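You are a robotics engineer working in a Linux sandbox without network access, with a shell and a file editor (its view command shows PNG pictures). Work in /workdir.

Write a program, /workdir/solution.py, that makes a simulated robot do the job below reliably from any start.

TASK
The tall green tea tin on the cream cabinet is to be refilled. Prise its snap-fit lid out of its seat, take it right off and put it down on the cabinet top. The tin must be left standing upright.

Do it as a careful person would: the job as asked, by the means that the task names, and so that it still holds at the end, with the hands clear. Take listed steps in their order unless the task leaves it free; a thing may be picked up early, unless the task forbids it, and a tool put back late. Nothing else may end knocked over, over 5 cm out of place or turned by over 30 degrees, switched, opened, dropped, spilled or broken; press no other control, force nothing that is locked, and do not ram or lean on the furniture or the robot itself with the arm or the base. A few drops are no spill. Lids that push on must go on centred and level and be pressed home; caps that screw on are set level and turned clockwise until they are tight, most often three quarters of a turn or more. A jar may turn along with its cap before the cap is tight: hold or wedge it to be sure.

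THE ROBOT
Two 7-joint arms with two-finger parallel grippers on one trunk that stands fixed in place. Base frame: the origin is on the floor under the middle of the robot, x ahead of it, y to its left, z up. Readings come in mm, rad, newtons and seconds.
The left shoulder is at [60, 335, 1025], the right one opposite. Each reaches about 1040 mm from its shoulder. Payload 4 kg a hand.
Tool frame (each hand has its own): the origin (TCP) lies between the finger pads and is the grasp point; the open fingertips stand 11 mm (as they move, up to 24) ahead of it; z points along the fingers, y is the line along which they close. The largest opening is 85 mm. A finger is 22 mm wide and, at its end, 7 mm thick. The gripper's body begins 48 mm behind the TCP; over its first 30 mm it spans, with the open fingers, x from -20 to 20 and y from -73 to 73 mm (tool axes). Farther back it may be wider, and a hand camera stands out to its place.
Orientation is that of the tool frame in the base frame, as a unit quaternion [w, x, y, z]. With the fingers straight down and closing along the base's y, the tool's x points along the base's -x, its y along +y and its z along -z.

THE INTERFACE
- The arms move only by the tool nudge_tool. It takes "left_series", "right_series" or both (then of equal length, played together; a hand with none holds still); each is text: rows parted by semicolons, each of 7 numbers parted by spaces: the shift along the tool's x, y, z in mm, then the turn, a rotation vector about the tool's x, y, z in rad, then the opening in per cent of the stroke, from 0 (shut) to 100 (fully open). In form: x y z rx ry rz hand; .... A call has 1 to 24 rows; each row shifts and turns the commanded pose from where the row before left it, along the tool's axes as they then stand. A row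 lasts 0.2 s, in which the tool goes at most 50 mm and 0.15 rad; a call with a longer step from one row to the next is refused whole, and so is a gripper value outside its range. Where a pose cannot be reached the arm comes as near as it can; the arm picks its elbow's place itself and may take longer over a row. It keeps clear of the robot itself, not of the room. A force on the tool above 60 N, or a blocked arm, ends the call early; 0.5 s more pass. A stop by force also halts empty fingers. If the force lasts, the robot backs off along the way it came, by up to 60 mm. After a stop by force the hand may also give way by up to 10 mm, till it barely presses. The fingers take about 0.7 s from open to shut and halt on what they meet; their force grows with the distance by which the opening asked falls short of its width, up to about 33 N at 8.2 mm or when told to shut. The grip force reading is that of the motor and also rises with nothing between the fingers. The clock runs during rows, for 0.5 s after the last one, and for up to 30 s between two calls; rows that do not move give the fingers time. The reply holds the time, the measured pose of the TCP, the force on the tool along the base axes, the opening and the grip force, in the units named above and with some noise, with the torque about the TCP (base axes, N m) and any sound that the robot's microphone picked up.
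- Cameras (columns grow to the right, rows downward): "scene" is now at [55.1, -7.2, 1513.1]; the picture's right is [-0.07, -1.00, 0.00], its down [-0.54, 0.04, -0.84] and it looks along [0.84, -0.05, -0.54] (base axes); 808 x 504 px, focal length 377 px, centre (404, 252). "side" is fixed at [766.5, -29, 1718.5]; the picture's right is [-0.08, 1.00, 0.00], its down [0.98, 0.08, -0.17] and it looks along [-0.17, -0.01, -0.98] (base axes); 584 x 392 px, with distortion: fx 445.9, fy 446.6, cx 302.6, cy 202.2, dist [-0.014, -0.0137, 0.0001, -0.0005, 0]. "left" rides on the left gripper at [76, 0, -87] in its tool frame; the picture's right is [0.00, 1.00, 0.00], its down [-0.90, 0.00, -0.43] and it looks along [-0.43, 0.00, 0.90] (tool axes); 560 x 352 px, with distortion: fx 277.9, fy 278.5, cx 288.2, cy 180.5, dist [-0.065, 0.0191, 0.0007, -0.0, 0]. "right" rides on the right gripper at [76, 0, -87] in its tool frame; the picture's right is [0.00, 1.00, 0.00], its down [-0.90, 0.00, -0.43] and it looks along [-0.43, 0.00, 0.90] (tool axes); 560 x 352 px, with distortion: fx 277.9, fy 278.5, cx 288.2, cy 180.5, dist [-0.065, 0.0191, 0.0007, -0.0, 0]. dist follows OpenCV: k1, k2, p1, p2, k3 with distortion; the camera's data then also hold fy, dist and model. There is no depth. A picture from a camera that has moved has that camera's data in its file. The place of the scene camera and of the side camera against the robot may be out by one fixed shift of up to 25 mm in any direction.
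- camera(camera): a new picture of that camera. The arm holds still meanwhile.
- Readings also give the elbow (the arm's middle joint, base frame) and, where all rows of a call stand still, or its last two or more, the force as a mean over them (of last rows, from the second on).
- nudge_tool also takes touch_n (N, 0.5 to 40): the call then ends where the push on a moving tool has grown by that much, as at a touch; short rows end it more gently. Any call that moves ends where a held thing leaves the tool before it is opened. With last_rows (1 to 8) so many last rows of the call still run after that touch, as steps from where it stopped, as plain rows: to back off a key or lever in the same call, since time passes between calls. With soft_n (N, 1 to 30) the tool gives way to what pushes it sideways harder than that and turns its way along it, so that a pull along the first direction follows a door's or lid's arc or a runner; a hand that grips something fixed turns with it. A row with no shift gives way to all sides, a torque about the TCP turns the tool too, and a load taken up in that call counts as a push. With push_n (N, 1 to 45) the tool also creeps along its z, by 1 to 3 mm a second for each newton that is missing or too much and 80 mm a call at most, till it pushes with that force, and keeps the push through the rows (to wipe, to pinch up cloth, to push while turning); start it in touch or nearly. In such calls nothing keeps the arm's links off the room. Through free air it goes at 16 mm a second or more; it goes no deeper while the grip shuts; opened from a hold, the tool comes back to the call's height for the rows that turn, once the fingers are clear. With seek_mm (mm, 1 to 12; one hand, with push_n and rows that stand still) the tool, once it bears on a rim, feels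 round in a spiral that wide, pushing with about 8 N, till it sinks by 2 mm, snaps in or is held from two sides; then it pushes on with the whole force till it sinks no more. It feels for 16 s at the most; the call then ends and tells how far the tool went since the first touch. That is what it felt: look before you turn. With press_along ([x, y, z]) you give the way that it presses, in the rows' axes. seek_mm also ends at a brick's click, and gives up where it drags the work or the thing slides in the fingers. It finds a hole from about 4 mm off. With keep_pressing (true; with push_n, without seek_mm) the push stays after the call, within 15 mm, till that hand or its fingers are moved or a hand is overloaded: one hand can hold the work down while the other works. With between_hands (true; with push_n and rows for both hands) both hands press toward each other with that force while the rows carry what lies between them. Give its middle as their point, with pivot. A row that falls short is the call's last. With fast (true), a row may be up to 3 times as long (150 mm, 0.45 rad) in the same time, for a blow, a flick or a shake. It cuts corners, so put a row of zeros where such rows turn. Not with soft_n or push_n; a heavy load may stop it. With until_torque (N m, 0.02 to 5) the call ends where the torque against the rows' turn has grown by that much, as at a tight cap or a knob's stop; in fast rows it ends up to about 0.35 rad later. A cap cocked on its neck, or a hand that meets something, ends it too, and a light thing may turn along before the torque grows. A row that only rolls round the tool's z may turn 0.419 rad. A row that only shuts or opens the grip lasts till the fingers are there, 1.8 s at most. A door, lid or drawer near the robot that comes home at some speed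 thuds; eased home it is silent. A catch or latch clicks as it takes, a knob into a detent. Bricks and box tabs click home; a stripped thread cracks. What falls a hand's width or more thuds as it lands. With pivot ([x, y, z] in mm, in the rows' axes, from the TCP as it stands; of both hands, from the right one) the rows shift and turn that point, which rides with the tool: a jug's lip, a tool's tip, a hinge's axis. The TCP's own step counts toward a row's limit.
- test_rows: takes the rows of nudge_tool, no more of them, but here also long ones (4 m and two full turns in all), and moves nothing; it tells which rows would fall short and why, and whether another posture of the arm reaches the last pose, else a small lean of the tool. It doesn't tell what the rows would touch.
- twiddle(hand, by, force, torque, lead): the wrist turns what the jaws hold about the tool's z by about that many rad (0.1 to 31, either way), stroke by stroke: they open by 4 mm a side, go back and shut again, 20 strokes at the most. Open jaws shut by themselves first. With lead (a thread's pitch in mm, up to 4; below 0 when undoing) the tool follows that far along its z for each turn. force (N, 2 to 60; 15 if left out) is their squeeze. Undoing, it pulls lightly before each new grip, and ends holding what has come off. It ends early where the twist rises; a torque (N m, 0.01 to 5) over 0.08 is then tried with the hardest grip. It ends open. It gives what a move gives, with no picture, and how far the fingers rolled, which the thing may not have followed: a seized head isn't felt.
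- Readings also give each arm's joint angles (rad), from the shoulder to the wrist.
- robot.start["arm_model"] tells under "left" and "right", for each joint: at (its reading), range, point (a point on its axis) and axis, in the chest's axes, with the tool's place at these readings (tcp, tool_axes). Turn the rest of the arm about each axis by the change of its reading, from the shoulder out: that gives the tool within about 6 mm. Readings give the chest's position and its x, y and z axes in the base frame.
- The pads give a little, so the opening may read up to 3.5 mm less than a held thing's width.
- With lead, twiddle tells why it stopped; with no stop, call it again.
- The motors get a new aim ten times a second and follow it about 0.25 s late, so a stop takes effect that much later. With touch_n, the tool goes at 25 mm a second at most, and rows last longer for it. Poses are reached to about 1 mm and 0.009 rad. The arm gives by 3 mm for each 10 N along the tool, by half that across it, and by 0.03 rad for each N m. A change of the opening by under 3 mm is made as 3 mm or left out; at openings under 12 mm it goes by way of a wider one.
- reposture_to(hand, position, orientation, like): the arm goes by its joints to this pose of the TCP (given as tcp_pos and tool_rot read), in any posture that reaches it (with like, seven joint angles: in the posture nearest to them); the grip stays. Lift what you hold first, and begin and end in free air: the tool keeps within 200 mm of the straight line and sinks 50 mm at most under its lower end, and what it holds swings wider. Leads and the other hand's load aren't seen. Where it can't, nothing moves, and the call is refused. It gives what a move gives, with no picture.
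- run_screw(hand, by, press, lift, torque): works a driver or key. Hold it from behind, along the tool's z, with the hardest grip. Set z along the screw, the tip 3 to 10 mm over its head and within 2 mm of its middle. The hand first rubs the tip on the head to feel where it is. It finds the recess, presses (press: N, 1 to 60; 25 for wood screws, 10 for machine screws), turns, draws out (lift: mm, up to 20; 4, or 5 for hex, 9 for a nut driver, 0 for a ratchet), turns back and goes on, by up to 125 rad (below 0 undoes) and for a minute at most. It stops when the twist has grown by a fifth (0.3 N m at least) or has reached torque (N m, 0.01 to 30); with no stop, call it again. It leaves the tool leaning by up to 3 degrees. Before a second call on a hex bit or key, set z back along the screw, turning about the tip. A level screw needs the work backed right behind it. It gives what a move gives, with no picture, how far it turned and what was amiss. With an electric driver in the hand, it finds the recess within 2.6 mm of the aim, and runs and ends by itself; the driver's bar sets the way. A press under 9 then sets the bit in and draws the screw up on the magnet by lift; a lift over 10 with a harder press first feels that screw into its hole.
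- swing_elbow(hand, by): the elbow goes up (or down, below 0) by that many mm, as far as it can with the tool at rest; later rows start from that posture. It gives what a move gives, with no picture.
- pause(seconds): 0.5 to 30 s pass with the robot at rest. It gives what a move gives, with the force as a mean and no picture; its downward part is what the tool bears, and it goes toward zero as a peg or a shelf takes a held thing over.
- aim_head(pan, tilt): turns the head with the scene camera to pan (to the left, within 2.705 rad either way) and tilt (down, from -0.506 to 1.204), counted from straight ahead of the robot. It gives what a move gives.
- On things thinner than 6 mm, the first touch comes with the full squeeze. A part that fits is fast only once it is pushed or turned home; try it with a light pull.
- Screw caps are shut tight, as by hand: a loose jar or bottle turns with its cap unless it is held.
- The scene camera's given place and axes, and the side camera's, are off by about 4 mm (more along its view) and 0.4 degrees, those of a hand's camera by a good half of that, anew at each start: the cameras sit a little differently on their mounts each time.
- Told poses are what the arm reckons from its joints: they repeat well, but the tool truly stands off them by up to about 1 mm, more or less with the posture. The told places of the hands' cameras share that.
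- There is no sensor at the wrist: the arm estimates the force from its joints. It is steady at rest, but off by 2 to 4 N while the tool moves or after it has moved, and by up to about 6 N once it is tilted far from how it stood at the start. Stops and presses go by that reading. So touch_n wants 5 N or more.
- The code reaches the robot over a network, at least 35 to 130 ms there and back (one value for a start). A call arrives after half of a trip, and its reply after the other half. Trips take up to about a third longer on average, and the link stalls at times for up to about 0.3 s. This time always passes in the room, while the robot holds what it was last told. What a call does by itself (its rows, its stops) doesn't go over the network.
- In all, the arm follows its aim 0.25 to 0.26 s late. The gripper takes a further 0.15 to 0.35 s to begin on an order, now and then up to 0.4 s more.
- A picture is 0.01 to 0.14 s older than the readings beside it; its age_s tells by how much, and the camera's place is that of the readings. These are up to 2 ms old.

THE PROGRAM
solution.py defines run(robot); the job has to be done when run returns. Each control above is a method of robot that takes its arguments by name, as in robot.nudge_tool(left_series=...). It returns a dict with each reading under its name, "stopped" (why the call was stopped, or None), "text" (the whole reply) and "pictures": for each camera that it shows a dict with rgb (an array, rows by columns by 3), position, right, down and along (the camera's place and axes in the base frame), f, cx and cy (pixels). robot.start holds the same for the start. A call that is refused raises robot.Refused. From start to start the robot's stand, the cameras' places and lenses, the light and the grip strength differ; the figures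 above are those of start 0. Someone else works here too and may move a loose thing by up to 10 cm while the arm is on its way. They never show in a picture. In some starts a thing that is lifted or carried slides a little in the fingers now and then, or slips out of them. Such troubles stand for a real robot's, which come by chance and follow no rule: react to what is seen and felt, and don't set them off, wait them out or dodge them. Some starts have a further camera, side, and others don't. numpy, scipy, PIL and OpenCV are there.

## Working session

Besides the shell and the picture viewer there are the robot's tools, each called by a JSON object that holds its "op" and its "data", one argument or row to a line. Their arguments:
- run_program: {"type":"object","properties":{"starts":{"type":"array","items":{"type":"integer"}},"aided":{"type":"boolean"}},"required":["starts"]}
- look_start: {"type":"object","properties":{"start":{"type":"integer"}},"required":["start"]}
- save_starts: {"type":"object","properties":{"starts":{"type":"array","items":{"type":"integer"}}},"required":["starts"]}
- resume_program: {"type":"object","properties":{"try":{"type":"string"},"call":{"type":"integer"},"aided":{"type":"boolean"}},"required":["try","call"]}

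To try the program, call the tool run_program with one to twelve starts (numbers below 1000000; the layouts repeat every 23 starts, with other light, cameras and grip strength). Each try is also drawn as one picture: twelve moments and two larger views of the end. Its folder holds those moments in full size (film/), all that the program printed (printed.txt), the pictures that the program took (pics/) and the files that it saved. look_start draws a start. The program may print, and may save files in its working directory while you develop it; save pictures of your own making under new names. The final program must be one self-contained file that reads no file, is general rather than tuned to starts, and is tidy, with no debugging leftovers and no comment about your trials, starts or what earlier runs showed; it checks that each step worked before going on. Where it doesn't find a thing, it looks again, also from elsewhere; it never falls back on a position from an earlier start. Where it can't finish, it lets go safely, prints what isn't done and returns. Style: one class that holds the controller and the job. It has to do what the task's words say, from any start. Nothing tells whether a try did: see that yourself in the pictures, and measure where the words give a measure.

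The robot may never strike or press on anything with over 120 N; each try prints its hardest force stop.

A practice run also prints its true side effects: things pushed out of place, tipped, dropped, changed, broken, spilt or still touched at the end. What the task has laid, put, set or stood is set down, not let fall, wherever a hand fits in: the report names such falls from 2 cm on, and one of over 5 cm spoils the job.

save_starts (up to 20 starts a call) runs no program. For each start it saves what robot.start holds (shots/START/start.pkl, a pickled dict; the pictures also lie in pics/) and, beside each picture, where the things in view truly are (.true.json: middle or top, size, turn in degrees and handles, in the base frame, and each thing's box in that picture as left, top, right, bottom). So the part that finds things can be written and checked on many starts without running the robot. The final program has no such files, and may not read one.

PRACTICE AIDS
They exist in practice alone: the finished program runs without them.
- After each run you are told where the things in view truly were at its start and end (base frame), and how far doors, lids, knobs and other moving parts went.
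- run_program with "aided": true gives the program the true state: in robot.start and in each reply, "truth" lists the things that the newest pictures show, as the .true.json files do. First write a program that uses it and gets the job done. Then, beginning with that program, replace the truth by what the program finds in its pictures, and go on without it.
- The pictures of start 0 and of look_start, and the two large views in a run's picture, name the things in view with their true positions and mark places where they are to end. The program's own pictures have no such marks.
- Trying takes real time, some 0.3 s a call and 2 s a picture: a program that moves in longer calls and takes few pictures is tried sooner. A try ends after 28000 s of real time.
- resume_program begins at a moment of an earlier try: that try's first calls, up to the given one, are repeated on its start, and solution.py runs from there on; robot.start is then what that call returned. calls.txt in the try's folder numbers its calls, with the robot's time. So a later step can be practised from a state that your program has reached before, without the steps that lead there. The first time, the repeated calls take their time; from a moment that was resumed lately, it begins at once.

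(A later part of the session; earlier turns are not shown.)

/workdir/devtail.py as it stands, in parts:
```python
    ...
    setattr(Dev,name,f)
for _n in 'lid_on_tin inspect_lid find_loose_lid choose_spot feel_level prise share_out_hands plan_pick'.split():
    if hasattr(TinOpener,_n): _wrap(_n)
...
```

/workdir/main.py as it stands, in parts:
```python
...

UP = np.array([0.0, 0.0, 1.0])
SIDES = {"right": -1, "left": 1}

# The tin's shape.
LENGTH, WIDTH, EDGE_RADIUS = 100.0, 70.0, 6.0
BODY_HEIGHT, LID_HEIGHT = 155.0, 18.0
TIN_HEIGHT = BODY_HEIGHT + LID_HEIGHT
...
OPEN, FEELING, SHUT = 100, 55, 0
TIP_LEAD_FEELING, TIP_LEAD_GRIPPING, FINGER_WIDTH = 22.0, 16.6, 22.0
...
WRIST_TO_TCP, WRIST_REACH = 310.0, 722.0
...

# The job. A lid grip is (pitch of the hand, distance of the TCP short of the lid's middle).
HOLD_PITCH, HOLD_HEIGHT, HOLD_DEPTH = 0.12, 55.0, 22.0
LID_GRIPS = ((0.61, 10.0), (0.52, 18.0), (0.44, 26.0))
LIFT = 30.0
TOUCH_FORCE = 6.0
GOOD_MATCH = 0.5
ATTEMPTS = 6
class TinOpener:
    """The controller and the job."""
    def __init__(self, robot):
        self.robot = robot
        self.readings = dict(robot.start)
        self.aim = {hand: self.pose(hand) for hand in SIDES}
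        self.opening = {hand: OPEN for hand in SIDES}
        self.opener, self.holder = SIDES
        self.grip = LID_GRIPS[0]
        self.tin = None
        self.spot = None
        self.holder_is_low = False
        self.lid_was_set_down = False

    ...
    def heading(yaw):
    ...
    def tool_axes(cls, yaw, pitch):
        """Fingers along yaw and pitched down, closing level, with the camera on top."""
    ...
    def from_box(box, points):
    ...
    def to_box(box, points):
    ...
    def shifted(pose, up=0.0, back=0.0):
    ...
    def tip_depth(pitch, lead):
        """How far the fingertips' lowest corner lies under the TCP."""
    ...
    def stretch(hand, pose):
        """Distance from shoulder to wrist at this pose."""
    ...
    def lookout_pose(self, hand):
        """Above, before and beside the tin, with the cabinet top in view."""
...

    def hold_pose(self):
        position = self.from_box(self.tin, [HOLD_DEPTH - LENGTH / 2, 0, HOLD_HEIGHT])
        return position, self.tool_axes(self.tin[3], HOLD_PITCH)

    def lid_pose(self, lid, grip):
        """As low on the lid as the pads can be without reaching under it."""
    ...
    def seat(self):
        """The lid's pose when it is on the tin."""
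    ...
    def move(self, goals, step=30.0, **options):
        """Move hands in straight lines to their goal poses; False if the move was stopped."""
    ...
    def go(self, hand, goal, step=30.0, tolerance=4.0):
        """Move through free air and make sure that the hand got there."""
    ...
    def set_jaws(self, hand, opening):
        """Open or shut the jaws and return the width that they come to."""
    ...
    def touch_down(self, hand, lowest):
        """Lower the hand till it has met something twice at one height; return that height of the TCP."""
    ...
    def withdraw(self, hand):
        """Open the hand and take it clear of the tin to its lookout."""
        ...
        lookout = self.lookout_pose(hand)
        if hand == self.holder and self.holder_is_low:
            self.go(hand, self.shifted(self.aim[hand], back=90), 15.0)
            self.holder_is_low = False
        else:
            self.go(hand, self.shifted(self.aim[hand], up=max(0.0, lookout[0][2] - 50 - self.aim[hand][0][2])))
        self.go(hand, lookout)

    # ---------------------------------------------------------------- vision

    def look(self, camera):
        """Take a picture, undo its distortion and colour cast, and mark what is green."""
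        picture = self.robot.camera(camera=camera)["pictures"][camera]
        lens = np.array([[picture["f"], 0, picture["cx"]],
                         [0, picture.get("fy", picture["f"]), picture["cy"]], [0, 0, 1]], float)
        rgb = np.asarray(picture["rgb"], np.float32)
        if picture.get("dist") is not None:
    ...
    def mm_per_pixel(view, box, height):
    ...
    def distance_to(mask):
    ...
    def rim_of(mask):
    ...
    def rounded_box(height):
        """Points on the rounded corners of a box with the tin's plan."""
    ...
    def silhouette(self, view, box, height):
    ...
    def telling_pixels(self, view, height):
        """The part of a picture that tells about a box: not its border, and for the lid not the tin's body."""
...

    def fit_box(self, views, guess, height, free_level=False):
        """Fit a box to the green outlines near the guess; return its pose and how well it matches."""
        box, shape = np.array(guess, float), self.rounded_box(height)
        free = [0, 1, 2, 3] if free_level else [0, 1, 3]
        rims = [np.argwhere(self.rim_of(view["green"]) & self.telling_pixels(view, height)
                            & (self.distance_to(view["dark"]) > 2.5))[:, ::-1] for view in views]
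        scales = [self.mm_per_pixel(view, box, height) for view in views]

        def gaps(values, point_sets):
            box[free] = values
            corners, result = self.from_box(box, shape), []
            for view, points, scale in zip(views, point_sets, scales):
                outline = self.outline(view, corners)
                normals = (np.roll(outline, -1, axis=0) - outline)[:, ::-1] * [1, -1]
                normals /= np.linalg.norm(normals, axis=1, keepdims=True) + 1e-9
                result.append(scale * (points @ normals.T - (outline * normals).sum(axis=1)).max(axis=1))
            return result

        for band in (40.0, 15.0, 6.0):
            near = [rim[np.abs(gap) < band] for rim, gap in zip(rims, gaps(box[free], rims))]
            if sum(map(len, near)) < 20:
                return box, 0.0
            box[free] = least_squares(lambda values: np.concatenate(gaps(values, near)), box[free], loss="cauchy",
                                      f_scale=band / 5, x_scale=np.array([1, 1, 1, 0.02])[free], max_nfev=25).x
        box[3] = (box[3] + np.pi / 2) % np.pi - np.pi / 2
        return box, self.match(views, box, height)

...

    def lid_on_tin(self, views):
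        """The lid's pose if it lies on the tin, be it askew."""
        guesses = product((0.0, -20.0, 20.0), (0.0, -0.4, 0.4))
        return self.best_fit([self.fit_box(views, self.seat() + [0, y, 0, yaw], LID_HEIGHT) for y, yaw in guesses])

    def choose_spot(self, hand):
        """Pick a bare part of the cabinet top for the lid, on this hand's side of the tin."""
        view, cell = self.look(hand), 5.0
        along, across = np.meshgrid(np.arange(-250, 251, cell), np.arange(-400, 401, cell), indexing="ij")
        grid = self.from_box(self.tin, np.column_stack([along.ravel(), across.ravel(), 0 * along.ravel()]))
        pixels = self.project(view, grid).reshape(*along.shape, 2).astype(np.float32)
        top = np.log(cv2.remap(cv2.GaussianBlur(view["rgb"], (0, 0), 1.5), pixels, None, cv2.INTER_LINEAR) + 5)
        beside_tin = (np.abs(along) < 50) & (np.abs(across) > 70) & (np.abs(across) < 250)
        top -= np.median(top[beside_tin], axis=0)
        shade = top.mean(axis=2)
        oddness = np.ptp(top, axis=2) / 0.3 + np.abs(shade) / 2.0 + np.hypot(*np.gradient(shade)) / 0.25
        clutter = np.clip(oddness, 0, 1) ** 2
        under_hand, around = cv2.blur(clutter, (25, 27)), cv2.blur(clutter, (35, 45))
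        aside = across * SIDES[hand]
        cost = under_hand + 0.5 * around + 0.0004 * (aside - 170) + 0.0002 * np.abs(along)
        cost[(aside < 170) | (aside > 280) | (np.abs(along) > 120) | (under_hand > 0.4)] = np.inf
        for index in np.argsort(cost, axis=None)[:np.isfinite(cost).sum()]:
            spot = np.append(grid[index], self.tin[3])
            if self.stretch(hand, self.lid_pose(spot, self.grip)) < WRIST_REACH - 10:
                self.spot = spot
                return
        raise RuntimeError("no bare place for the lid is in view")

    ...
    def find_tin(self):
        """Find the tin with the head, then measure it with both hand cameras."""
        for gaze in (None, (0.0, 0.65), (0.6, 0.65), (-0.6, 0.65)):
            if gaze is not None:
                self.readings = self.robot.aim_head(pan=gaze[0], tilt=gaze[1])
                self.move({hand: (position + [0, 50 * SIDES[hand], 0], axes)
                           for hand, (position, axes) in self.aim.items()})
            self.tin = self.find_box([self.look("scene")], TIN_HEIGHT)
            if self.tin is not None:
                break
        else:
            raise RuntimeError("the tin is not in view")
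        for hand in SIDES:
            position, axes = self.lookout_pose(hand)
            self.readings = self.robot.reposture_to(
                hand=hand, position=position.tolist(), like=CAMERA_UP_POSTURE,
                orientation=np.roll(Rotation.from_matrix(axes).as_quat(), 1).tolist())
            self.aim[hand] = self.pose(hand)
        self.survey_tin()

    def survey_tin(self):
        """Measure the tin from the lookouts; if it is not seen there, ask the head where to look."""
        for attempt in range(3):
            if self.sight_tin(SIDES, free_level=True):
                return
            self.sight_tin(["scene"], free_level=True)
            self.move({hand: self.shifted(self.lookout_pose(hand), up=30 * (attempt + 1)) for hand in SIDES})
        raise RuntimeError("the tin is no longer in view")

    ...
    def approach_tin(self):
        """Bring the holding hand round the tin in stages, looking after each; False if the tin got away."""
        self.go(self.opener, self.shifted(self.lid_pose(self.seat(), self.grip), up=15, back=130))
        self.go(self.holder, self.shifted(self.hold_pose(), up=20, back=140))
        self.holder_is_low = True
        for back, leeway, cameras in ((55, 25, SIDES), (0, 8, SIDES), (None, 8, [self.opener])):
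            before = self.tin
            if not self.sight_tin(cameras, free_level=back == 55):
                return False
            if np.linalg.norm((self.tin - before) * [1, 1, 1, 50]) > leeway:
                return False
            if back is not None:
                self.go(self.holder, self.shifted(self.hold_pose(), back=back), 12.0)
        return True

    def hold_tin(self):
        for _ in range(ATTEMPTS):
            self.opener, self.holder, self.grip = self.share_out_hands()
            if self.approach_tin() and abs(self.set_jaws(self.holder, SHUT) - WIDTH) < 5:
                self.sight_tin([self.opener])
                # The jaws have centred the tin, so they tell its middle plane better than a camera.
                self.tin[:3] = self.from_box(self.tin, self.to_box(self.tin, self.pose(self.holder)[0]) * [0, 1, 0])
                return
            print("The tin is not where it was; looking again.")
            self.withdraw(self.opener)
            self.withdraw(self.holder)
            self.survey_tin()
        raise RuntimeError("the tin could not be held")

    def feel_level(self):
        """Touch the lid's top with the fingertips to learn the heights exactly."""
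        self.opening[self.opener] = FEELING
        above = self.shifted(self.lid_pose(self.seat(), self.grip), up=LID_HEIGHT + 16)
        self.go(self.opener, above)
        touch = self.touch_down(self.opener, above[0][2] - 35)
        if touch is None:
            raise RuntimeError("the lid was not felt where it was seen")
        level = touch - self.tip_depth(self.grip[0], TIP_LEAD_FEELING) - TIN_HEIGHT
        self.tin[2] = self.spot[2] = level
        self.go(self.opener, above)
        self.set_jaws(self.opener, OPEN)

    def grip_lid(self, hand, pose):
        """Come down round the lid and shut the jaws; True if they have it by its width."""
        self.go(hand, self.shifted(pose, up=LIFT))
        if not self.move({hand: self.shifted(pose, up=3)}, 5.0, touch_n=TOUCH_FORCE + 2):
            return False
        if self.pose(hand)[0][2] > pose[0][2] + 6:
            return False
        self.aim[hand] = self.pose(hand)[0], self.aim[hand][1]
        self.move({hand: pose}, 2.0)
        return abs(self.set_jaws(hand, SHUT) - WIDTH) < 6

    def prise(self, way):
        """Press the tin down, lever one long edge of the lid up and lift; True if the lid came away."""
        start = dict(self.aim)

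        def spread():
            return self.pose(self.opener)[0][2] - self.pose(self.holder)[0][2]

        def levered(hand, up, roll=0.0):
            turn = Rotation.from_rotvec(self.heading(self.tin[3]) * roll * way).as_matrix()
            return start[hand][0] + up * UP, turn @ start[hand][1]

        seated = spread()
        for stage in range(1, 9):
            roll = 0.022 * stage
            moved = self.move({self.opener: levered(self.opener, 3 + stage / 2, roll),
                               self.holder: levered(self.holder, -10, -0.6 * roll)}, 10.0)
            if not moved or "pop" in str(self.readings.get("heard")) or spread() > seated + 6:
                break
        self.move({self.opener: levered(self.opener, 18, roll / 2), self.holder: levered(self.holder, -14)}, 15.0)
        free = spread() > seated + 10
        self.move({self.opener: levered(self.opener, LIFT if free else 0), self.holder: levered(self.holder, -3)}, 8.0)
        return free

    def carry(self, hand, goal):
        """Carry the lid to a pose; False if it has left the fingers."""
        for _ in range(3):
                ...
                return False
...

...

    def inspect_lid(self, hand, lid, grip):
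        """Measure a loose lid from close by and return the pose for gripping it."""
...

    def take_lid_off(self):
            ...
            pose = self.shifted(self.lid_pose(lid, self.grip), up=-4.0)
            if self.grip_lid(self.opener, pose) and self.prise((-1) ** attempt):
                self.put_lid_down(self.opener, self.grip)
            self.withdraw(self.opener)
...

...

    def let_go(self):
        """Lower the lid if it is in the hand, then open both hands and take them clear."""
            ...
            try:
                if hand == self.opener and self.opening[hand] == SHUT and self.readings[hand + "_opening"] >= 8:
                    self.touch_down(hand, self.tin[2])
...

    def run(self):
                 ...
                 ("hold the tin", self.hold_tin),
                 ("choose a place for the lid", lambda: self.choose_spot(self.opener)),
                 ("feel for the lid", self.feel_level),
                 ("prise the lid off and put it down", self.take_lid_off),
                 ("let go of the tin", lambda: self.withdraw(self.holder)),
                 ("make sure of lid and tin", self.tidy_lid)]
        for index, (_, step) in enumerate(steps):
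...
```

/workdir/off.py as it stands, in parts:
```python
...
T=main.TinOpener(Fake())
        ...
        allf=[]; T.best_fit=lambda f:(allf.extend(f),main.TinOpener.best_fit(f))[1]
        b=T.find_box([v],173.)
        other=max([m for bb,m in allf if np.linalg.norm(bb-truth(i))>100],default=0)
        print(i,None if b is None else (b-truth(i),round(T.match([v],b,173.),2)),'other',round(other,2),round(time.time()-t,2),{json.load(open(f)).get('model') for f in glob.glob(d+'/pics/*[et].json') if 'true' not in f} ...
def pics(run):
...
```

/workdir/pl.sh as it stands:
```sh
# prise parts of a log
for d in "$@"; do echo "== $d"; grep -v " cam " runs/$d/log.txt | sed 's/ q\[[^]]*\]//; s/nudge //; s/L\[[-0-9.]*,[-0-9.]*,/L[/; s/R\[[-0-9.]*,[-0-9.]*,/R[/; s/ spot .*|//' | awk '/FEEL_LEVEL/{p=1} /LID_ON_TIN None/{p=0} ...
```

```bash
cd /workdir && python3 - <<'EOF'
s=open('main.py').read()
def swap(a,b,new):
    global s
    i=s.index(a); j=s.index(b,i); s=s[:i]+new+s[j:]

swap('    def fit_box(self','    def choose_spot(', '''    def fit_box(self, view, guess, height, free_level=False):
        """Fit a box to the green outline near the guess; return its pose and how well it matches."""
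        box, shape = np.array(guess, float), self.rounded_box(height)
        free = [0, 1, 2, 3] if free_level else [0, 1, 3]
        rim = np.argwhere(self.rim_of(view["green"]) & self.telling_pixels(view, height)
                          & (self.distance_to(view["dark"]) > 2.5))[:, ::-1]
        scale = self.mm_per_pixel(view, box, height)

        def gaps(values, points):
            box[free] = values
            outline = self.outline(view, self.from_box(box, shape))
            normals = (np.roll(outline, -1, axis=0) - outline)[:, ::-1] * [1, -1]
            normals /= np.linalg.norm(normals, axis=1, keepdims=True) + 1e-9
            return scale * (points @ normals.T - (outline * normals).sum(axis=1)).max(axis=1)

        for band in (40.0, 15.0, 6.0):
            near = rim[np.abs(gaps(box[free], rim)) < band]
            if len(near) < 20:
                return box, 0.0
            box[free] = least_squares(gaps, box[free], args=(near,), loss="cauchy", f_scale=band / 5,
                                      x_scale=np.array([1, 1, 1, 0.02])[free], max_nfev=25).x
        box[3] = (box[3] + np.pi / 2) % np.pi - np.pi / 2
        return box, self.match(view, box, height)

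    def match(self, view, box, height):
        """From 0 to 1: how much of the box is green, times how much of its outline lies on a green edge."""
        shape = self.silhouette(view, box, height)
        telling = self.telling_pixels(view, height) & ~view["dark"]
        filled = np.sum(shape & telling & view["green"]) / max(np.sum(shape & telling), 300)
        gaps = self.distance_to(self.rim_of(view["green"]))[self.rim_of(shape) & telling]
        return filled * np.sum(gaps < max(2.0, 4.0 / self.mm_per_pixel(view, box, height))) / max(len(gaps), 60)

    @staticmethod
    def best_fit(fits):
        box, match = max(fits, key=lambda fit: fit[1], default=(None, 0.0))
        return box if match > GOOD_MATCH else None

    def find_box(self, view, height, level=None):
        """Search the green patches for a box within reach, standing on the given level if that is known."""
        patches = (view["green"] & self.telling_pixels(view, height)).astype(np.uint8)
        _, _, stats, centres = cv2.connectedComponentsWithStats(patches)
        fits = []
        for area, centre in zip(stats[1:, cv2.CC_STAT_AREA], centres[1:]):
            ray = np.linalg.solve(view["matrix"], [*centre, 1])
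            if area < 200 or ray[2] > -0.1:
                continue
            if level is None:
                face = WIDTH * (LENGTH * -ray[2] + height * np.hypot(*ray[:2]))
                depth = view["f"] * np.sqrt(face / area)
            else:
                depth = (level + height / 2 - view["position"][2]) / ray[2]
            foot = view["position"] + depth * ray - UP * height / 2
            if np.hypot(*foot[:2]) < 1300:
                fits += [self.fit_box(view, [*foot, yaw], height, level is None) for yaw in (0.0, 1.0, -1.0)]
        return self.best_fit([fit for fit in fits if 400 < np.hypot(*fit[0][:2]) < 1200])

    def sight_tin(self, cameras, height=TIN_HEIGHT, free_level=False):
        """Bring the tin's pose up to date from new pictures; False unless they agree that it stands there."""
        boxes = []
        for camera in cameras:
            view = self.look(camera)
            box = self.best_fit([self.fit_box(view, self.tin, height, free_level)])
            if box is None:
                box = self.find_box(view, height, None if free_level else self.tin[2])
            if box is not None:
                boxes.append(box)
        if not boxes or np.linalg.norm((boxes[0] - boxes[-1]) * POSE_TO_MM) > 25:
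            return False
        self.tin = np.mean(boxes, axis=0)
        return True

''')
s=s.replace('''UP = np.array([0.0, 0.0, 1.0])
''','''UP = np.array([0.0, 0.0, 1.0])
POSE_TO_MM = np.array([1.0, 1.0, 1.0, 50.0])
''').replace('GOOD_MATCH = 0.5','GOOD_MATCH = 0.7')
s=s.replace('self.find_box([self.look("scene")], TIN_HEIGHT)','self.find_box(self.look("scene"), TIN_HEIGHT)')
s=s.replace('''    def hold_pose(self):''','''    def overhead_pose(self):
        """Where the opening hand's camera looks down on the lid's seat."""
        return self.shifted(self.lid_pose(self.seat(), self.grip), up=15, back=130)

    def hold_pose(self):''')
s=s.replace('self.go(self.opener, self.shifted(self.lid_pose(self.seat(), self.grip), up=15, back=130))','self.go(self.opener, self.overhead_pose())')
s=s.replace('''            if not self.sight_tin(cameras, free_level=back == 55):
                return False
            if np.linalg.norm((self.tin - before) * [1, 1, 1, 50]) > leeway:
                return False
''','''            if not self.sight_tin(cameras, free_level=back is not None):
                return False
            if np.linalg.norm((self.tin - before) * POSE_TO_MM) > leeway:
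                return False
''').replace("((55, 25, SIDES), (0, 8, SIDES), (None, 8, [self.opener]))","((55, 25, SIDES), (0, 12, SIDES), (None, 12, [self.opener]))")

swap('    def prise(self','    def carry(self','''    def prise(self, way):
        """Press the tin down, lever one long edge of the lid up and lift; True if the lid came away."""
        start, rest = dict(self.aim), self.pose(self.opener)[1]
        axis = self.heading(self.tin[3]) * way

        def levered(hand, up, roll=0.0):
            return start[hand][0] + up * UP, Rotation.from_rotvec(axis * roll).as_matrix() @ start[hand][1]

        def spread():
            return self.pose(self.opener)[0][2] - self.pose(self.holder)[0][2]

        seated = spread()
        for stage in range(1, 9):
            roll = 0.022 * stage
            moved = self.move({self.opener: levered(self.opener, 3 + stage / 2, roll),
                               self.holder: levered(self.holder, -10, -0.6 * roll)}, 10.0)
            rolled = Rotation.from_matrix(self.pose(self.opener)[1] @ rest.T).as_rotvec() @ axis
            if not moved or "pop" in str(self.readings.get("heard")) or rolled > max(0.8 * roll, 0.03):
                break
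        self.move({self.opener: levered(self.opener, 18, roll / 2), self.holder: levered(self.holder, -14)}, 15.0)
        free = spread() > seated + 10
        self.move({self.opener: levered(self.opener, LIFT if free else 0), self.holder: levered(self.holder, -3)}, 8.0)
        return free

''')
swap('    def inspect_lid(self','    def let_go(self','''    def lid_on_tin(self):
        """Look down on the tin; return the lid's pose if it lies there, be it askew."""
        self.go(self.opener, self.overhead_pose())
        view = self.look(self.opener)
        fits = []
        for aside, yaw in product((0.0, -20.0, 20.0), (0.0, -0.4, 0.4)):
            lid, match = self.fit_box(view, self.seat() + [0, aside, 0, yaw], LID_HEIGHT)
            if match > GOOD_MATCH:
                # The open tin has the lid's outline too, but it is dark inside.
                dim, bright = np.percentile(view["rgb"][self.silhouette(view, lid, LID_HEIGHT), 1], (20, 80))
                fits.append((lid, match * (dim > 0.4 * bright)))
        return self.best_fit(fits)

    def take_lid_off(self):
        """Prise the lid off and put it down, starting over for as long as it is on the tin."""
        lid = self.seat()
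        for attempt in range(ATTEMPTS):
            if np.linalg.norm((lid - self.seat()) * POSE_TO_MM) < 6:
                pose = self.shifted(self.lid_pose(self.seat(), self.grip), up=-BITES[attempt // 2])
            else:
                pose = self.lid_pose(lid, self.grip)
            if self.grip_lid(self.opener, pose) and self.prise((-1) ** attempt):
                self.put_lid_down(self.opener, self.grip)
            self.withdraw(self.opener)
            lid = None if self.lid_was_set_down else self.lid_on_tin()
            if lid is None:
                return
            print("The lid is on the tin; taking it again.")
        raise RuntimeError("the lid does not come off")

    def stand_back(self):
        self.withdraw(self.opener)
        self.withdraw(self.holder)

    def find_loose_lid(self):
        """The pose of the lid lying flat on the cabinet top, with the open tin seen standing upright."""
        for up, back in ((0, 0), (70, 30), (130, -110)):
            self.move({hand: self.shifted(self.lookout_pose(hand), up, back) for hand in SIDES})
            if self.sight_tin(SIDES, BODY_HEIGHT):
                for hand in (self.opener, self.holder):
                    lid = self.find_box(self.look(hand), LID_HEIGHT, self.tin[2])
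                    if lid is not None:
                        return lid
        raise RuntimeError("the pictures do not show the tin upright with the lid flat on the cabinet top")

    def plan_pick(self, hand, lid):
        """A grip and a pose that take the lid off the cabinet top while keeping clear of the tin, or None."""
        hand_plan = [[along, side * half, 0] for side in (-1, 0, 1)
                     for along, half in ((15, 52), (-10, 62), *product(range(-25, -300, -25), [75]))]
        for skew, grip in product((0.0, 0.15, -0.15), LID_GRIPS):
            yaw = lid[3] + skew
            pose = self.lid_pose(lid, grip)[0], self.tool_axes(yaw, grip[0])
            points = self.to_box(self.tin, self.from_box(np.append(pose[0], yaw), hand_plan))
            clearance = (np.abs(points[:, :2]) - [LENGTH / 2, WIDTH / 2]).max(axis=1).min()
            if clearance > 8 and self.stretch(hand, pose) < WRIST_REACH:
                return grip, pose
        return None

    def retake_lid(self, lid):
        """Pick the fallen lid up and put it down; False if no hand fits round it."""
        hand = "left" if self.to_box(self.tin, lid[:3])[1] > 0 else "right"
        plan = self.plan_pick(hand, lid)
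        if plan is None:
            return False
        if hand != self.opener:
            self.opener, self.holder = hand, self.opener
            self.choose_spot()
        near = self.shifted(plan[1], up=40, back=70)
        self.go(hand, self.shifted(near, up=self.tin[2] + TIN_HEIGHT + 60 - near[0][2]))
        self.go(hand, near)
        lid = self.best_fit([self.fit_box(self.look(hand), lid, LID_HEIGHT)])
        plan = None if lid is None else self.plan_pick(hand, lid)
        if plan is not None:
            self.grip, pose = plan
            if self.grip_lid(pose) and self.carry(self.shifted(pose, up=25)):
                self.put_lid_down()
        self.withdraw(hand)
        return True

    def check_result(self):
        """See that the tin stands and the lid lies on the top; if it fell there, set it down properly."""
        for _ in range(ATTEMPTS):
            lid = self.find_loose_lid()
            if self.lid_was_set_down:
                return
            if not self.retake_lid(lid):
                break
        raise RuntimeError("the lid lies on the cabinet top where it fell, and no hand gets a grip on it")

''')
# the lid is always handled by the opening hand
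s=s.replace('def choose_spot(self, hand):','def choose_spot(self):').replace('''"""Pick a bare part of the cabinet top for the lid, on this hand's side of the tin."""
        view, cell = self.look(hand), 5.0''','''"""Pick a bare part of the cabinet top for the lid, on the opening hand's side of the tin."""
        view, cell = self.look(self.opener), 5.0''').replace('aside = across * SIDES[hand]','aside = across * SIDES[self.opener]').replace('if self.stretch(hand, self.lid_pose(spot, self.grip))','if self.stretch(self.opener, self.lid_pose(spot, self.grip))')
s=s.replace('0.0004 * (aside - 170)','0.001 * (aside - 180)').replace('(aside < 170)','(aside < 180)')
swap('    def grip_lid(self','    def prise(self','''    def grip_lid(self, pose):
        """Come down round the lid and shut the jaws; True if they have it by its width."""
        hand = self.opener
        self.go(hand, self.shifted(pose, up=LIFT))
        if not self.move({hand: self.shifted(pose, up=3)}, 5.0, touch_n=TOUCH_FORCE + 2):
            return False
        if self.pose(hand)[0][2] > pose[0][2] + 6:
            return False
        self.aim[hand] = self.pose(hand)[0], self.aim[hand][1]
        self.move({hand: pose}, 2.0)
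        return abs(self.set_jaws(hand, SHUT) - WIDTH) < 6

''')
swap('    def carry(self','    def lid_on_tin(self','''    def holds_lid(self):
        return self.opening[self.opener] == SHUT and self.readings[self.opener + "_opening"] >= 8

    def carry(self, goal):
        """Carry the lid to a pose; False if it has left the fingers."""
        for _ in range(3):
            if not self.holds_lid():
                return False
            moved = self.move({self.opener: goal}, 25.0)
            if not moved or self.readings[self.opener + "_opening"] < WIDTH - 4:
                self.readings = self.robot.pause(seconds=1.0)
            if np.linalg.norm(self.pose(self.opener)[0] - goal[0]) < 8:
                return self.holds_lid()
        raise RuntimeError("the lid cannot be carried to its place")

    def put_lid_down(self):
        """Carry the lifted lid over to its spot and lower it till the top bears it."""
        down = self.lid_pose(self.spot, self.grip)
        over = self.shifted(down, up=self.aim[self.opener][0][2] - down[0][2])
        if self.carry(over) and self.carry(self.shifted(down, up=25)):
            if self.touch_down(self.opener, down[0][2] - 18) is None and self.holds_lid():
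                raise RuntimeError("the cabinet top was not felt under the lid")
        self.lid_was_set_down = self.holds_lid()
        if not self.lid_was_set_down:
            print("The lid slipped out of the fingers.")

''')
s=s.replace('self.grip_lid(self.opener, pose)','self.grip_lid(pose)').replace('self.put_lid_down(self.opener, self.grip)','self.put_lid_down()')
s=s.replace('''if hand == self.opener and self.opening[hand] == SHUT and self.readings[hand + "_opening"] >= 8:''','if hand == self.opener and self.holds_lid():')
s=s.replace('lambda: self.choose_spot(self.opener)','self.choose_spot').replace('lambda: self.withdraw(self.holder)','self.stand_back').replace('self.tidy_lid','self.check_result')
s=s.replace('''            self.withdraw(self.opener)
            self.withdraw(self.holder)
            self.survey_tin()''','''            self.stand_back()
            self.survey_tin()''')
sb='''    def stand_back(self):
        self.withdraw(self.opener)
        self.withdraw(self.holder)

'''
s=s.replace(sb,'').replace('    # ---------------------------------------------------------------- vision',sb+'    # ---------------------------------------------------------------- vision')
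s=s.replace('''LIFT = 30.0
''','''BITES = (4.0, 6.0, 0.0)
LIFT = 30.0
''').replace('''# The job. A lid grip is (pitch of the hand, distance of the TCP short of the lid's middle).
''','''# The job. A lid grip is (pitch of the hand, distance of the TCP short of the lid's middle).
# A bite is how much lower the pads are set for prising, so that one of them can bear on the tin's body.
''')
open('main.py','w').write(s)
EOF
sed -i "s/'lid_on_tin inspect_lid find_loose_lid/'lid_on_tin retake_lid find_loose_lid/" devtail.py
sed -i 's/T.find_box(\[v\],173.)/T.find_box(v,173.)/; s/T.match(\[v\],/T.match(v,/' off.py
python3 off.py | cut -c1-90
cat > t5.py <<'EOF'
from off import *
for run in sorted(glob.glob('runs/01[06]_start*')):
    P=pics(run[5:]); out=[]
    for k,(f,c,d) in list(enumerate(P))[-4:-2]:
        t=d['tin']; v=T.look(f); T.tin=t; b,m=T.fit_box(v,t+[3,3,0,.05],155.); e=b-t; e[3]*=57.3
        allf=[]; T.best_fit=lambda f:(allf.extend(f),main.TinOpener.best_fit(f))[1]
        l=T.find_box(v,18.,755.)
        oth=max([mm for bb,mm in allf if 'lid' in d and np.linalg.norm((bb-d['lid'])[:2])>30],default=0)
        out.append(f"{c[0]} tin{e[[0,1,3]].round(0)} {m:.2f} lid {None if l is None or 'lid' not in d else ((l-d['lid'])*[1,1,1,57.3]).round(0)} {max([x[1] for x in allf],default=0):.2f} oth {oth:.2f}")
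    print(run[5:],' | '.join(out))
EOF
python3 t5.py
```

```text
0 (array([-26.57,  -8.1 ,  15.99,  -0.  ]), np.float64(0.99)) other 0 0.21 {None, 'radial'
1 (array([-22.38,  10.43,  27.15,   0.02]), np.float64(0.98)) other 0 0.13 {None, 'radial'
2 (array([-16.2 ,   2.99,  43.71,   0.01]), np.float64(0.98)) other 0.54 0.19 {None, 'radi
3 (array([-12.13, -11.07,  22.45,  -0.03]), np.float64(0.99)) other 0.65 0.18 {None, 'radi
4 (array([-12.96,   7.93,  17.61,   0.03]), np.float64(0.99)) other 0.51 0.2 {None, 'radia
5 (array([-28.23,   3.85,  35.82,  -0.02]), np.float64(0.98)) other 0.35 0.18 {None, 'radi
6 (array([-8.84, -7.6 , 26.14, -0.  ]), np.float64(0.99)) other 0.49 0.27 {None, 'radial'}
7 (array([-25.66,  -4.89,  16.16,   0.04]), np.float64(0.99)) other 0.34 0.19 {None, 'radi
8 (array([-46.57,  -4.11,  22.76,  -0.01]), np.float64(0.99)) other 0 0.17 {None, 'radial'
9 (array([-21.94,  10.45,  26.88,   0.05]), np.float64(0.98)) other 0.16 0.17 {None, 'radi
10 (array([-21.38,  -5.35,  10.75,  -0.04]), np.float64(0.99)) other 0.17 0.26 {None, 'rad
11 (array([-18.13,  15.19,  14.72,   0.05]), np.float64(0.98)) other 0.68 0.19 {None, 'rad
12 (array([-21.9 ,  15.22,  17.22,  -0.01]), np.float64(0.99)) other 0 0.11 {None, 'radial
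13 (array([-39.73,  12.54,  38.29,   0.01]), np.float64(0.99)) other 0.62 0.26 {None, 'rad
14 (array([-19.29,  -1.08,  19.3 ,  -0.  ]), np.float64(0.99)) other 0 0.12 {None, 'radial
15 (array([-30.07, -16.88,  34.46,  -0.07]), np.float64(0.99)) other 0.58 0.17 {None, 'rad
16 (array([-10.2 ,  -0.13,  28.49,  -0.05]), np.float64(0.99)) other 0.25 0.24 {None, 'rad
17 (array([-11.65,  11.17,  29.4 ,   0.  ]), np.float64(0.99)) other 0.4 0.19 {None, 'radi
18 (array([-30.46, -12.81,  36.88,  -0.01]), np.float64(0.99)) other 0.19 0.18 {None, 'rad
19 (array([-15.28, -11.99,  19.61,  -0.05]), np.float64(0.99)) other 0.38 0.1 {None, 'radi
20 (array([-35.74,  -9.01,  25.88,  -0.09]), np.float64(0.98)) other 0 0.17 {None, 'radial
21 (array([-13.32,  13.11,  15.29,  -0.02]), np.float64(0.99)) other 0.19 0.19 {None, 'rad
22 (array([-24.04,  16.42,  22.66,  -0.03]), np.float64(0.99)) other 0.23 0.26 {None, 'rad
010_start10 r tin[ 4.  4. -1.] 0.86 lid [-0. -1.  0.  1.] 0.80 oth 0.00 | l tin[ 6. -5.  2.] 0.80 lid [ 1. -0.  0.  1.] 0.70 oth 0.00
010_start11 r tin[ 3. -1. -0.] 0.87 lid [-1. -2.  0.  0.] 0.97 oth 0.00 | l tin[3. 2. 2.] 0.94 lid [-2.  9.  0. -0.] 0.88 oth 0.00
010_start12 r tin[ 6.  7. -1.] 0.78 lid [-0.  4.  0.  1.] 0.97 oth 0.00 | l tin[ 5. -0.  2.] 0.95 lid [ 2.  7.  0. -0.] 0.78 oth 0.00
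010_start13 r tin[ 4.  1. -0.] 0.89 lid [-2. -2.  0.  0.] 0.89 oth 0.00 | l tin[5. 0. 2.] 0.93 lid [-0.  7.  0. -1.] 0.76 oth 0.00
010_start8 r tin[-3.  2.  0.] 0.78 lid None 1.00 oth 0.00 | l tin[ 2. -8.  7.] 0.80 lid None 0.61 oth 0.00
010_start9 r tin[ 4.  2. -1.] 0.96 lid [-3. -0.  0. -0.] 0.93 oth 0.00 | l tin[ 4. -3.  1.] 0.93 lid [-3.  4.  0. -1.] 0.79 oth 0.00
016_start0 r tin[ 3.  7. -1.] 0.94 lid [-3.  3.  0. -0.] 0.98 oth 0.29 | l tin[ 7. -5.  3.] 0.91 lid None 0.59 oth 0.42
016_start12 r tin[ 5.  6. -1.] 0.77 lid [-0.  4.  0.  0.] 0.96 oth 0.00 | l tin[ 5. -1.  2.] 0.96 lid [ 3.  6.  0. -0.] 0.79 oth 0.00
016_start4 r tin[2. 0. 1.] 0.93 lid [ 1.  2.  0. -0.] 1.00 oth 0.00 | l tin[-4.  0.  1.] 0.96 lid [-8.  6.  0. -2.] 0.93 oth 0.00
016_start6 r tin[-2. -1. -0.] 0.97 lid [-7. -2.  0.  0.] 1.00 oth 0.00 | l tin[ 5. -3.  3.] 0.87 lid [-3.  4.  0.  0.] 0.72 oth 0.00
```

```bash
cd /workdir && python3 - <<'EOF'
s=open('main.py').read()
def swap(a,b,new):
    global s
    i=s.index(a); j=s.index(b,i); s=s[:i]+new+s[j:]
def rep(a,b):
    global s
    assert a in s,a
    s=s.replace(a,b)
rep('GOOD_MATCH = 0.7','GOOD_MATCH = 0.62')
rep('''    def find_box(self, view, height, level=None):
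        """Search the green patches for a box within reach, standing on the given level if that is known."""''','''    def find_box(self, view, height, level=None, guess=None):
        """Search the green patches for a box within reach, standing on the level if one is given."""''')
rep('''        fits = []
        for area, centre in zip(''','''        fits = [] if guess is None else [self.fit_box(view, guess, height, level is None)]
        for area, centre in zip(''')
swap('    def sight_tin(self','    def choose_spot(','''    def sight_tin(self, cameras, height=TIN_HEIGHT):
        """Bring the tin's pose up to date from new pictures; False unless they agree on where it stands."""
        boxes = [self.find_box(self.look(camera), height, guess=self.tin) for camera in cameras]
        boxes = [box for box in boxes if box is not None and (self.level is None or abs(box[2] - self.level) < 25)]
        if not boxes or np.linalg.norm((boxes[0] - boxes[-1]) * POSE_TO_MM) > 25:
            return False
        self.tin = np.mean(boxes, axis=0)
        if self.level is not None:
            self.tin[2] = self.level
        return True

''')
rep('self.sight_tin(SIDES, free_level=True)','self.sight_tin(SIDES)')
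rep('self.sight_tin(["scene"], free_level=True)','self.sight_tin(["scene"])')
rep('''            if not self.sight_tin(cameras, free_level=back is not None):
                return False
            if np.linalg.norm(''','''            if not self.sight_tin(cameras) or np.linalg.norm(''')
rep('''        self.spot = None
''','''        self.level = None
        self.spot = None
''')
rep('''        level = touch - self.tip_depth(self.grip[0], TIP_LEAD_FEELING) - TIN_HEIGHT
        self.tin[2] = self.spot[2] = level
''','''        self.level = touch - self.tip_depth(self.grip[0], TIP_LEAD_FEELING) - TIN_HEIGHT
        self.tin[2] = self.spot[2] = self.level
''')
rep('LID_HEIGHT, self.tin[2])','LID_HEIGHT, self.level)')
open('main.py','w').write(s)
EOF
cat main.py devtail.py > solution.py; python3 -m pyflakes main.py 2>&1 | head; awk 'length>120' main.py
```

```text
python3.13: No module named pyflakes
```

{"op": "run_program", "data": {
  "starts": [14,15,16,17,0,10],
  "aided": true
}}

```text
start 14: the program ran to its end; ended at 85 s after 48 calls; force stops 0; side effects: none; picture: runs/017_start14/film.png
truly, at the start (base frame, mm): green tea tin middle [890.0, 0.0, 832.0], turned 0.0 degrees
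truly, at the end (base frame, mm): green tea tin middle [892.0, 4.0, 832.0], turned 0.0 degrees; cream cabinet top drawer key middle [821.0, -98.0, 684.0], turned to -0.0 degrees (shut 0.0, open 90.0); green tea tin lid middle [960.0, -177.0, 764.0], turned 0.0 degrees
truly, parts that move: cream cabinet top drawer key turns from 0 (shut) to 90 (open) degrees: -0 at the start, -0 to -0 on the way, -0 at the end; cream cabinet top drawer slides from 0 (shut) to 285 (open) mm: 0 at the start, 0 to 0 on the way, 0 at the end; seal embosser ram slides from -1 (shut) to 31 (open) mm: -1 at the start, -1 to -1 on the way, -1 at the end; seal embosser lever turns from 0 (shut) to 70 (open) degrees: 0 at the start, 0 to 0 on the way, 0 at the end; badge press ram slides from -1 (shut) to 31 (open) mm: -1 at the start, -1 to -1 on the way, -1 at the end; badge press lever turns from 0 (shut) to 70 (open) degrees: 0 at the start, 0 to 0 on the way, 0 at the end; cream cabinet middle drawer slides from 0 (shut) to 285 (open) mm: 0 at the start, 0 to 0 on the way, 0 at the end
Done: the tin stands open and its lid lies on the cabinet top.

start 15: the program ran to its end; ended at 104 s after 67 calls; force stops 0; side effects: none; picture: runs/017_start15/film.png
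truly, at the start (base frame, mm): green tea tin middle [890.0, 0.0, 832.0], turned 0.0 degrees; green tea tin lid middle [890.0, 0.0, 919.0], turned 0.0 degrees
truly, at the end (base frame, mm): green tea tin middle [891.0, 0.0, 832.0], turned 0.0 degrees; cream cabinet top drawer key middle [821.0, -98.0, 684.0], turned to -0.0 degrees (shut 0.0, open 90.0); green tea tin lid middle [955.0, -179.0, 764.0], turned 0.0 degrees
truly, parts that move: cream cabinet top drawer key turns from 0 (shut) to 90 (open) degrees: -0 at the start, -0 to -0 on the way, -0 at the end; cream cabinet top drawer slides from 0 (shut) to 285 (open) mm: 0 at the start, 0 to 0 on the way, 0 at the end; seal embosser ram slides from -1 (shut) to 31 (open) mm: -1 at the start, -1 to -1 on the way, -1 at the end; seal embosser lever turns from 0 (shut) to 70 (open) degrees: 0 at the start, 0 to 0 on the way, 0 at the end; badge press ram slides from -1 (shut) to 31 (open) mm: -1 at the start, -1 to -1 on the way, -1 at the end; cream cabinet middle drawer slides from 0 (shut) to 285 (open) mm: 0 at the start, 0 to 0 on the way, 0 at the end; badge press lever turns from 0 (shut) to 70 (open) degrees: 0 at the start, 0 to 0 on the way, 0 at the end
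The lid slipped out of the fingers.
Done: the tin stands open and its lid lies on the cabinet top.

start 16: the program ran to its end; ended at 83 s after 48 calls; force stops 0; side effects: none; picture: runs/017_start16/film.png
truly, at the start (base frame, mm): green tea tin middle [890.0, 0.0, 832.0], turned 0.0 degrees
truly, at the end (base frame, mm): green tea tin middle [892.0, 3.0, 832.0], turned 1.0 degrees; green tea tin lid middle [936.0, -237.0, 764.0], turned 0.0 degrees; cream cabinet top drawer key middle [821.0, -98.0, 684.0], turned to -0.0 degrees (shut 0.0, open 90.0)
truly, parts that move: cream cabinet top drawer key turns from 0 (shut) to 90 (open) degrees: -0 at the start, -0 to -0 on the way, -0 at the end; cream cabinet top drawer slides from 0 (shut) to 285 (open) mm: 0 at the start, 0 to 0 on the way, 0 at the end; seal embosser ram slides from -1 (shut) to 31 (open) mm: -1 at the start, -1 to -1 on the way, -1 at the end; seal embosser lever turns from 0 (shut) to 70 (open) degrees: 0 at the start, 0 to 0 on the way, 0 at the end; badge press ram slides from -1 (shut) to 31 (open) mm: -1 at the start, -1 to -1 on the way, -1 at the end; badge press lever turns from 0 (shut) to 70 (open) degrees: 0 at the start, 0 to 0 on the way, 0 at the end
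Done: the tin stands open and its lid lies on the cabinet top.

start 17: the program ran to its end; ended at 82 s after 48 calls; force stops 0; side effects: none; picture: runs/017_start17/film.png
truly, at the start (base frame, mm): green tea tin middle [890.0, 0.0, 832.0], turned 0.0 degrees
truly, at the end (base frame, mm): green tea tin middle [891.0, -2.0, 832.0], turned 0.0 degrees; cream cabinet top drawer key middle [821.0, -98.0, 684.0], turned to -0.0 degrees (shut 0.0, open 90.0); green tea tin lid middle [966.0, -181.0, 764.0], turned 0.0 degrees
truly, parts that move: cream cabinet top drawer key turns from 0 (shut) to 90 (open) degrees: -0 at the start, -0 to -0 on the way, -0 at the end; cream cabinet top drawer slides from 0 (shut) to 285 (open) mm: 0 at the start, 0 to 0 on the way, 0 at the end; seal embosser ram slides from -1 (shut) to 31 (open) mm: -1 at the start, -1 to -1 on the way, -1 at the end; seal embosser lever turns from 0 (shut) to 70 (open) degrees: 0 at the start, 0 to 0 on the way, 0 at the end; badge press ram slides from -1 (shut) to 31 (open) mm: -1 at the start, -1 to -1 on the way, -1 at the end; cream cabinet middle drawer slides from 0 (shut) to 285 (open) mm: 0 at the start, 0 to 0 on the way, 0 at the end
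Done: the tin stands open and its lid lies on the cabinet top.

start 0: the program ran to its end; ended at 108 s after 67 calls; force stops 0; side effects: none; picture: runs/017_start0/film.png
truly, at the start (base frame, mm): green tea tin middle [840.0, 0.0, 832.0], turned 0.0 degrees; green tea tin lid middle [840.0, 0.0, 919.0], turned 0.0 degrees
truly, at the end (base frame, mm): green tea tin middle [841.0, 1.0, 832.0], turned 0.0 degrees; cream cabinet top drawer key middle [771.0, -98.0, 684.0], turned to -0.0 degrees (shut 0.0, open 90.0); green tea tin lid middle [905.0, -178.0, 764.0], turned 1.0 degrees
truly, parts that move: cream cabinet top drawer key turns from 0 (shut) to 90 (open) degrees: -0 at the start, -0 to -0 on the way, -0 at the end; cream cabinet top drawer slides from 0 (shut) to 285 (open) mm: 0 at the start, 0 to 0 on the way, 0 at the end; seal embosser ram slides from -1 (shut) to 31 (open) mm: -1 at the start, -1 to -1 on the way, -1 at the end; seal embosser lever turns from 0 (shut) to 70 (open) degrees: 0 at the start, 0 to 0 on the way, 0 at the end; badge press ram slides from -1 (shut) to 31 (open) mm: -1 at the start, -1 to -1 on the way, -1 at the end; badge press lever turns from 0 (shut) to 70 (open) degrees: 0 at the start, 0 to 0 on the way, 0 at the end; cream cabinet middle drawer slides from 0 (shut) to 285 (open) mm: 0 at the start, 0 to 0 on the way, 0 at the end
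The lid slipped out of the fingers.
Done: the tin stands open and its lid lies on the cabinet top.

start 10: the program ran to its end; ended at 84 s after 48 calls; force stops 0; side effects: none; picture: runs/017_start10/film.png
truly, at the start (base frame, mm): green tea tin middle [890.0, 0.0, 832.0], turned 0.0 degrees
truly, at the end (base frame, mm): green tea tin middle [890.0, -1.0, 832.0], turned 0.0 degrees; cream cabinet top drawer key middle [821.0, -98.0, 684.0], turned to -0.0 degrees (shut 0.0, open 90.0); green tea tin lid middle [962.0, -176.0, 764.0], turned 0.0 degrees
truly, parts that move: cream cabinet top drawer key turns from 0 (shut) to 90 (open) degrees: -0 at the start, -0 to -0 on the way, -0 at the end; cream cabinet top drawer slides from 0 (shut) to 285 (open) mm: 0 at the start, 0 to 0 on the way, 0 at the end; seal embosser ram slides from -1 (shut) to 31 (open) mm: -1 at the start, -1 to -1 on the way, -1 at the end; seal embosser lever turns from 0 (shut) to 70 (open) degrees: 0 at the start, 0 to 0 on the way, 0 at the end; badge press ram slides from -1 (shut) to 31 (open) mm: -1 at the start, -1 to -1 on the way, -1 at the end; badge press lever turns from 0 (shut) to 70 (open) degrees: 0 at the start, 0 to 0 on the way, 0 at the end; cream cabinet middle drawer slides from 0 (shut) to 285 (open) mm: 0 at the start, 0 to 0 on the way, 0 at the end
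Done: the tin stands open and its lid lies on the cabinet top.
```

```bash
cd /workdir && for s in 14 15 16 17 0 10; do echo "== $s: prise calls $(grep -v ' cam ' runs/017_start$s/log.txt | awk '/FEEL_LEVEL/{p=1} /PRISE/{p=0} p' | grep -c 'L\[.*R\[')"; grep -E "SIGHT|LID|PLAN|left the" runs/017_start$s/log.txt | sed 's/ spot .*|/ |/; s/ q\[[^]]*\]//' | cut -c1-150 | (if [ $s = 15 ] || [ $s = 0 ]; then cat; else tail -n 2; fi); done
```

```text
== 14: prise calls 5
   SIGHT True [890.4,8.4,754.9] y1.5 m0.88 n11 | tin[892,4,832]y0t0 lid[960,-177,764]y0t0
   FIND_LOOSE_LID [956.8,-172.9,754.9] y-0.3 m0.89 | tin[892,4,832]y0t0 lid[960,-177,764]y0t0
== 15: prise calls 4
   SIGHT True [887.5,-1.5,759.3] y0.4 m0.81 n8 | tin[890,0,832]y0t0 lid[890,0,919]y0t0
   SIGHT True [885.7,-0.5,758.6] y-0.1 m0.99 n8 | tin[890,0,832]y0t0 lid[890,0,919]y0t0
   SIGHT True [887.5,-0.8,757.3] y-0.3 m1.00 n11 | tin[890,0,832]y0t0 lid[890,0,919]y0t0
   SIGHT True [886.3,0.9,757.7] y-0.1 m0.91 n7 | tin[890,0,832]y0t0 lid[890,0,919]y0t0
   SIGHT True [886.2,0.5,757.7] y-0.0 m0.86 n7 | tin[890,-1,832]y0t0 lid[890,-1,919]y0t0
32 nudge 58.7 R[940.5,-181.3,799.8] F[1,0,1] M-0.11 o0.0/23 tin[891,0,833]y0t0 lid[953,-179,764]y0t0  row 7 (right hand): the held thing left the tool
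   LID_ON_TIN None m0.65 | tin[891,0,833]y0t0 lid[953,-179,764]y0t0
   SIGHT True [887.1,-1.5,755.4] y0.2 m0.80 n11 | tin[891,0,832]y0t0 lid[953,-179,764]y0t0
   FIND_LOOSE_LID [946.5,-179.8,755.4] y0.2 m0.97 | tin[891,0,832]y0t0 lid[953,-179,764]y0t0
   PLAN_PICK ((0.61, 10.0), (array([ 936.47041272, -179.84936282,  774.70 m0.00 | tin[891,0,832]y0t0 lid[953,-179,764]y0t0
   PLAN_PICK ((0.61, 10.0), (array([ 939.68841164, -178.81577727,  774.70 m0.00 | tin[891,0,832]y0t0 lid[953,-179,764]y0t0
   RETAKE_LID True m0.00 | tin[891,0,832]y0t0 lid[955,-179,764]y0t0
   SIGHT True [887.2,-1.2,755.4] y0.2 m0.80 n11 | tin[891,0,832]y0t0 lid[955,-179,764]y0t0
   FIND_LOOSE_LID [948.9,-179.7,755.4] y0.5 m0.97 | tin[891,0,832]y0t0 lid[955,-179,764]y0t0
== 16: prise calls 5
   SIGHT True [889.5,6.5,755.2] y1.0 m0.97 n14 | tin[892,3,832]y1t0 lid[936,-237,764]y0t0
   FIND_LOOSE_LID [932.9,-233.2,755.2] y0.7 m0.99 | tin[892,3,832]y1t0 lid[936,-237,764]y0t0
== 17: prise calls 5
   SIGHT True [887.6,-1.3,755.1] y0.9 m0.87 n11 | tin[891,-2,832]y0t0 lid[966,-181,764]y0t0
   FIND_LOOSE_LID [967.5,-183.1,755.1] y0.1 m0.87 | tin[891,-2,832]y0t0 lid[966,-181,764]y0t0
== 0: prise calls 5
   SIGHT True [838.3,1.6,760.2] y0.5 m0.99 n8 | tin[840,0,832]y0t0 lid[840,0,919]y0t0
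   SIGHT True [837.9,1.7,758.6] y0.6 m0.99 n8 | tin[840,0,832]y0t0 lid[840,0,919]y0t0
   SIGHT True [838.7,1.3,757.8] y-0.2 m0.99 n8 | tin[840,0,832]y0t0 lid[840,0,919]y0t0
   SIGHT True [836.5,2.0,760.0] y0.1 m0.84 n4 | tin[840,0,832]y0t0 lid[840,0,919]y0t0
   SIGHT True [837.0,2.9,759.7] y0.1 m0.88 n4 | tin[840,1,833]y0t0 lid[840,1,919]y0t0
32 nudge 61.2 R[894.0,-178.9,955.9] F[2,0,-4] M0.09 o19.2/1 tin[841,1,833]y0t0 lid[891,-147,764]y0t0 thud row 8 (right hand): the held thing left the 
   LID_ON_TIN None m0.78 | tin[841,1,833]y0t0 lid[891,-147,764]y0t0
   SIGHT True [838.7,3.5,754.8] y0.8 m0.95 n11 | tin[841,1,832]y0t0 lid[891,-147,764]y0t0
   FIND_LOOSE_LID [889.1,-144.4,754.8] y0.2 m0.95 | tin[841,1,832]y0t0 lid[891,-147,764]y0t0
   PLAN_PICK ((0.61, 10.0), (array([ 879.06562958, -144.44230036,  774.10 m0.00 | tin[841,1,832]y0t0 lid[891,-147,764]y0t0
   PLAN_PICK ((0.61, 10.0), (array([ 880.12147248, -144.36824631,  774.10 m0.00 | tin[841,1,832]y0t0 lid[891,-147,764]y0t0
   RETAKE_LID True m0.00 | tin[841,1,832]y0t0 lid[905,-178,764]y1t0
   SIGHT True [839.1,3.6,754.8] y0.9 m0.95 n11 | tin[841,1,832]y0t0 lid[905,-178,764]y1t0
   FIND_LOOSE_LID [902.3,-176.5,754.8] y0.4 m0.95 | tin[841,1,832]y0t0 lid[905,-178,764]y1t0
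== 10: prise calls 5
   SIGHT True [888.1,-0.9,754.2] y1.1 m0.80 n11 | tin[890,-1,832]y0t0 lid[962,-176,764]y0t0
   FIND_LOOSE_LID [960.6,-178.0,754.2] y0.2 m0.80 | tin[890,-1,832]y0t0 lid[962,-176,764]y0t0
```

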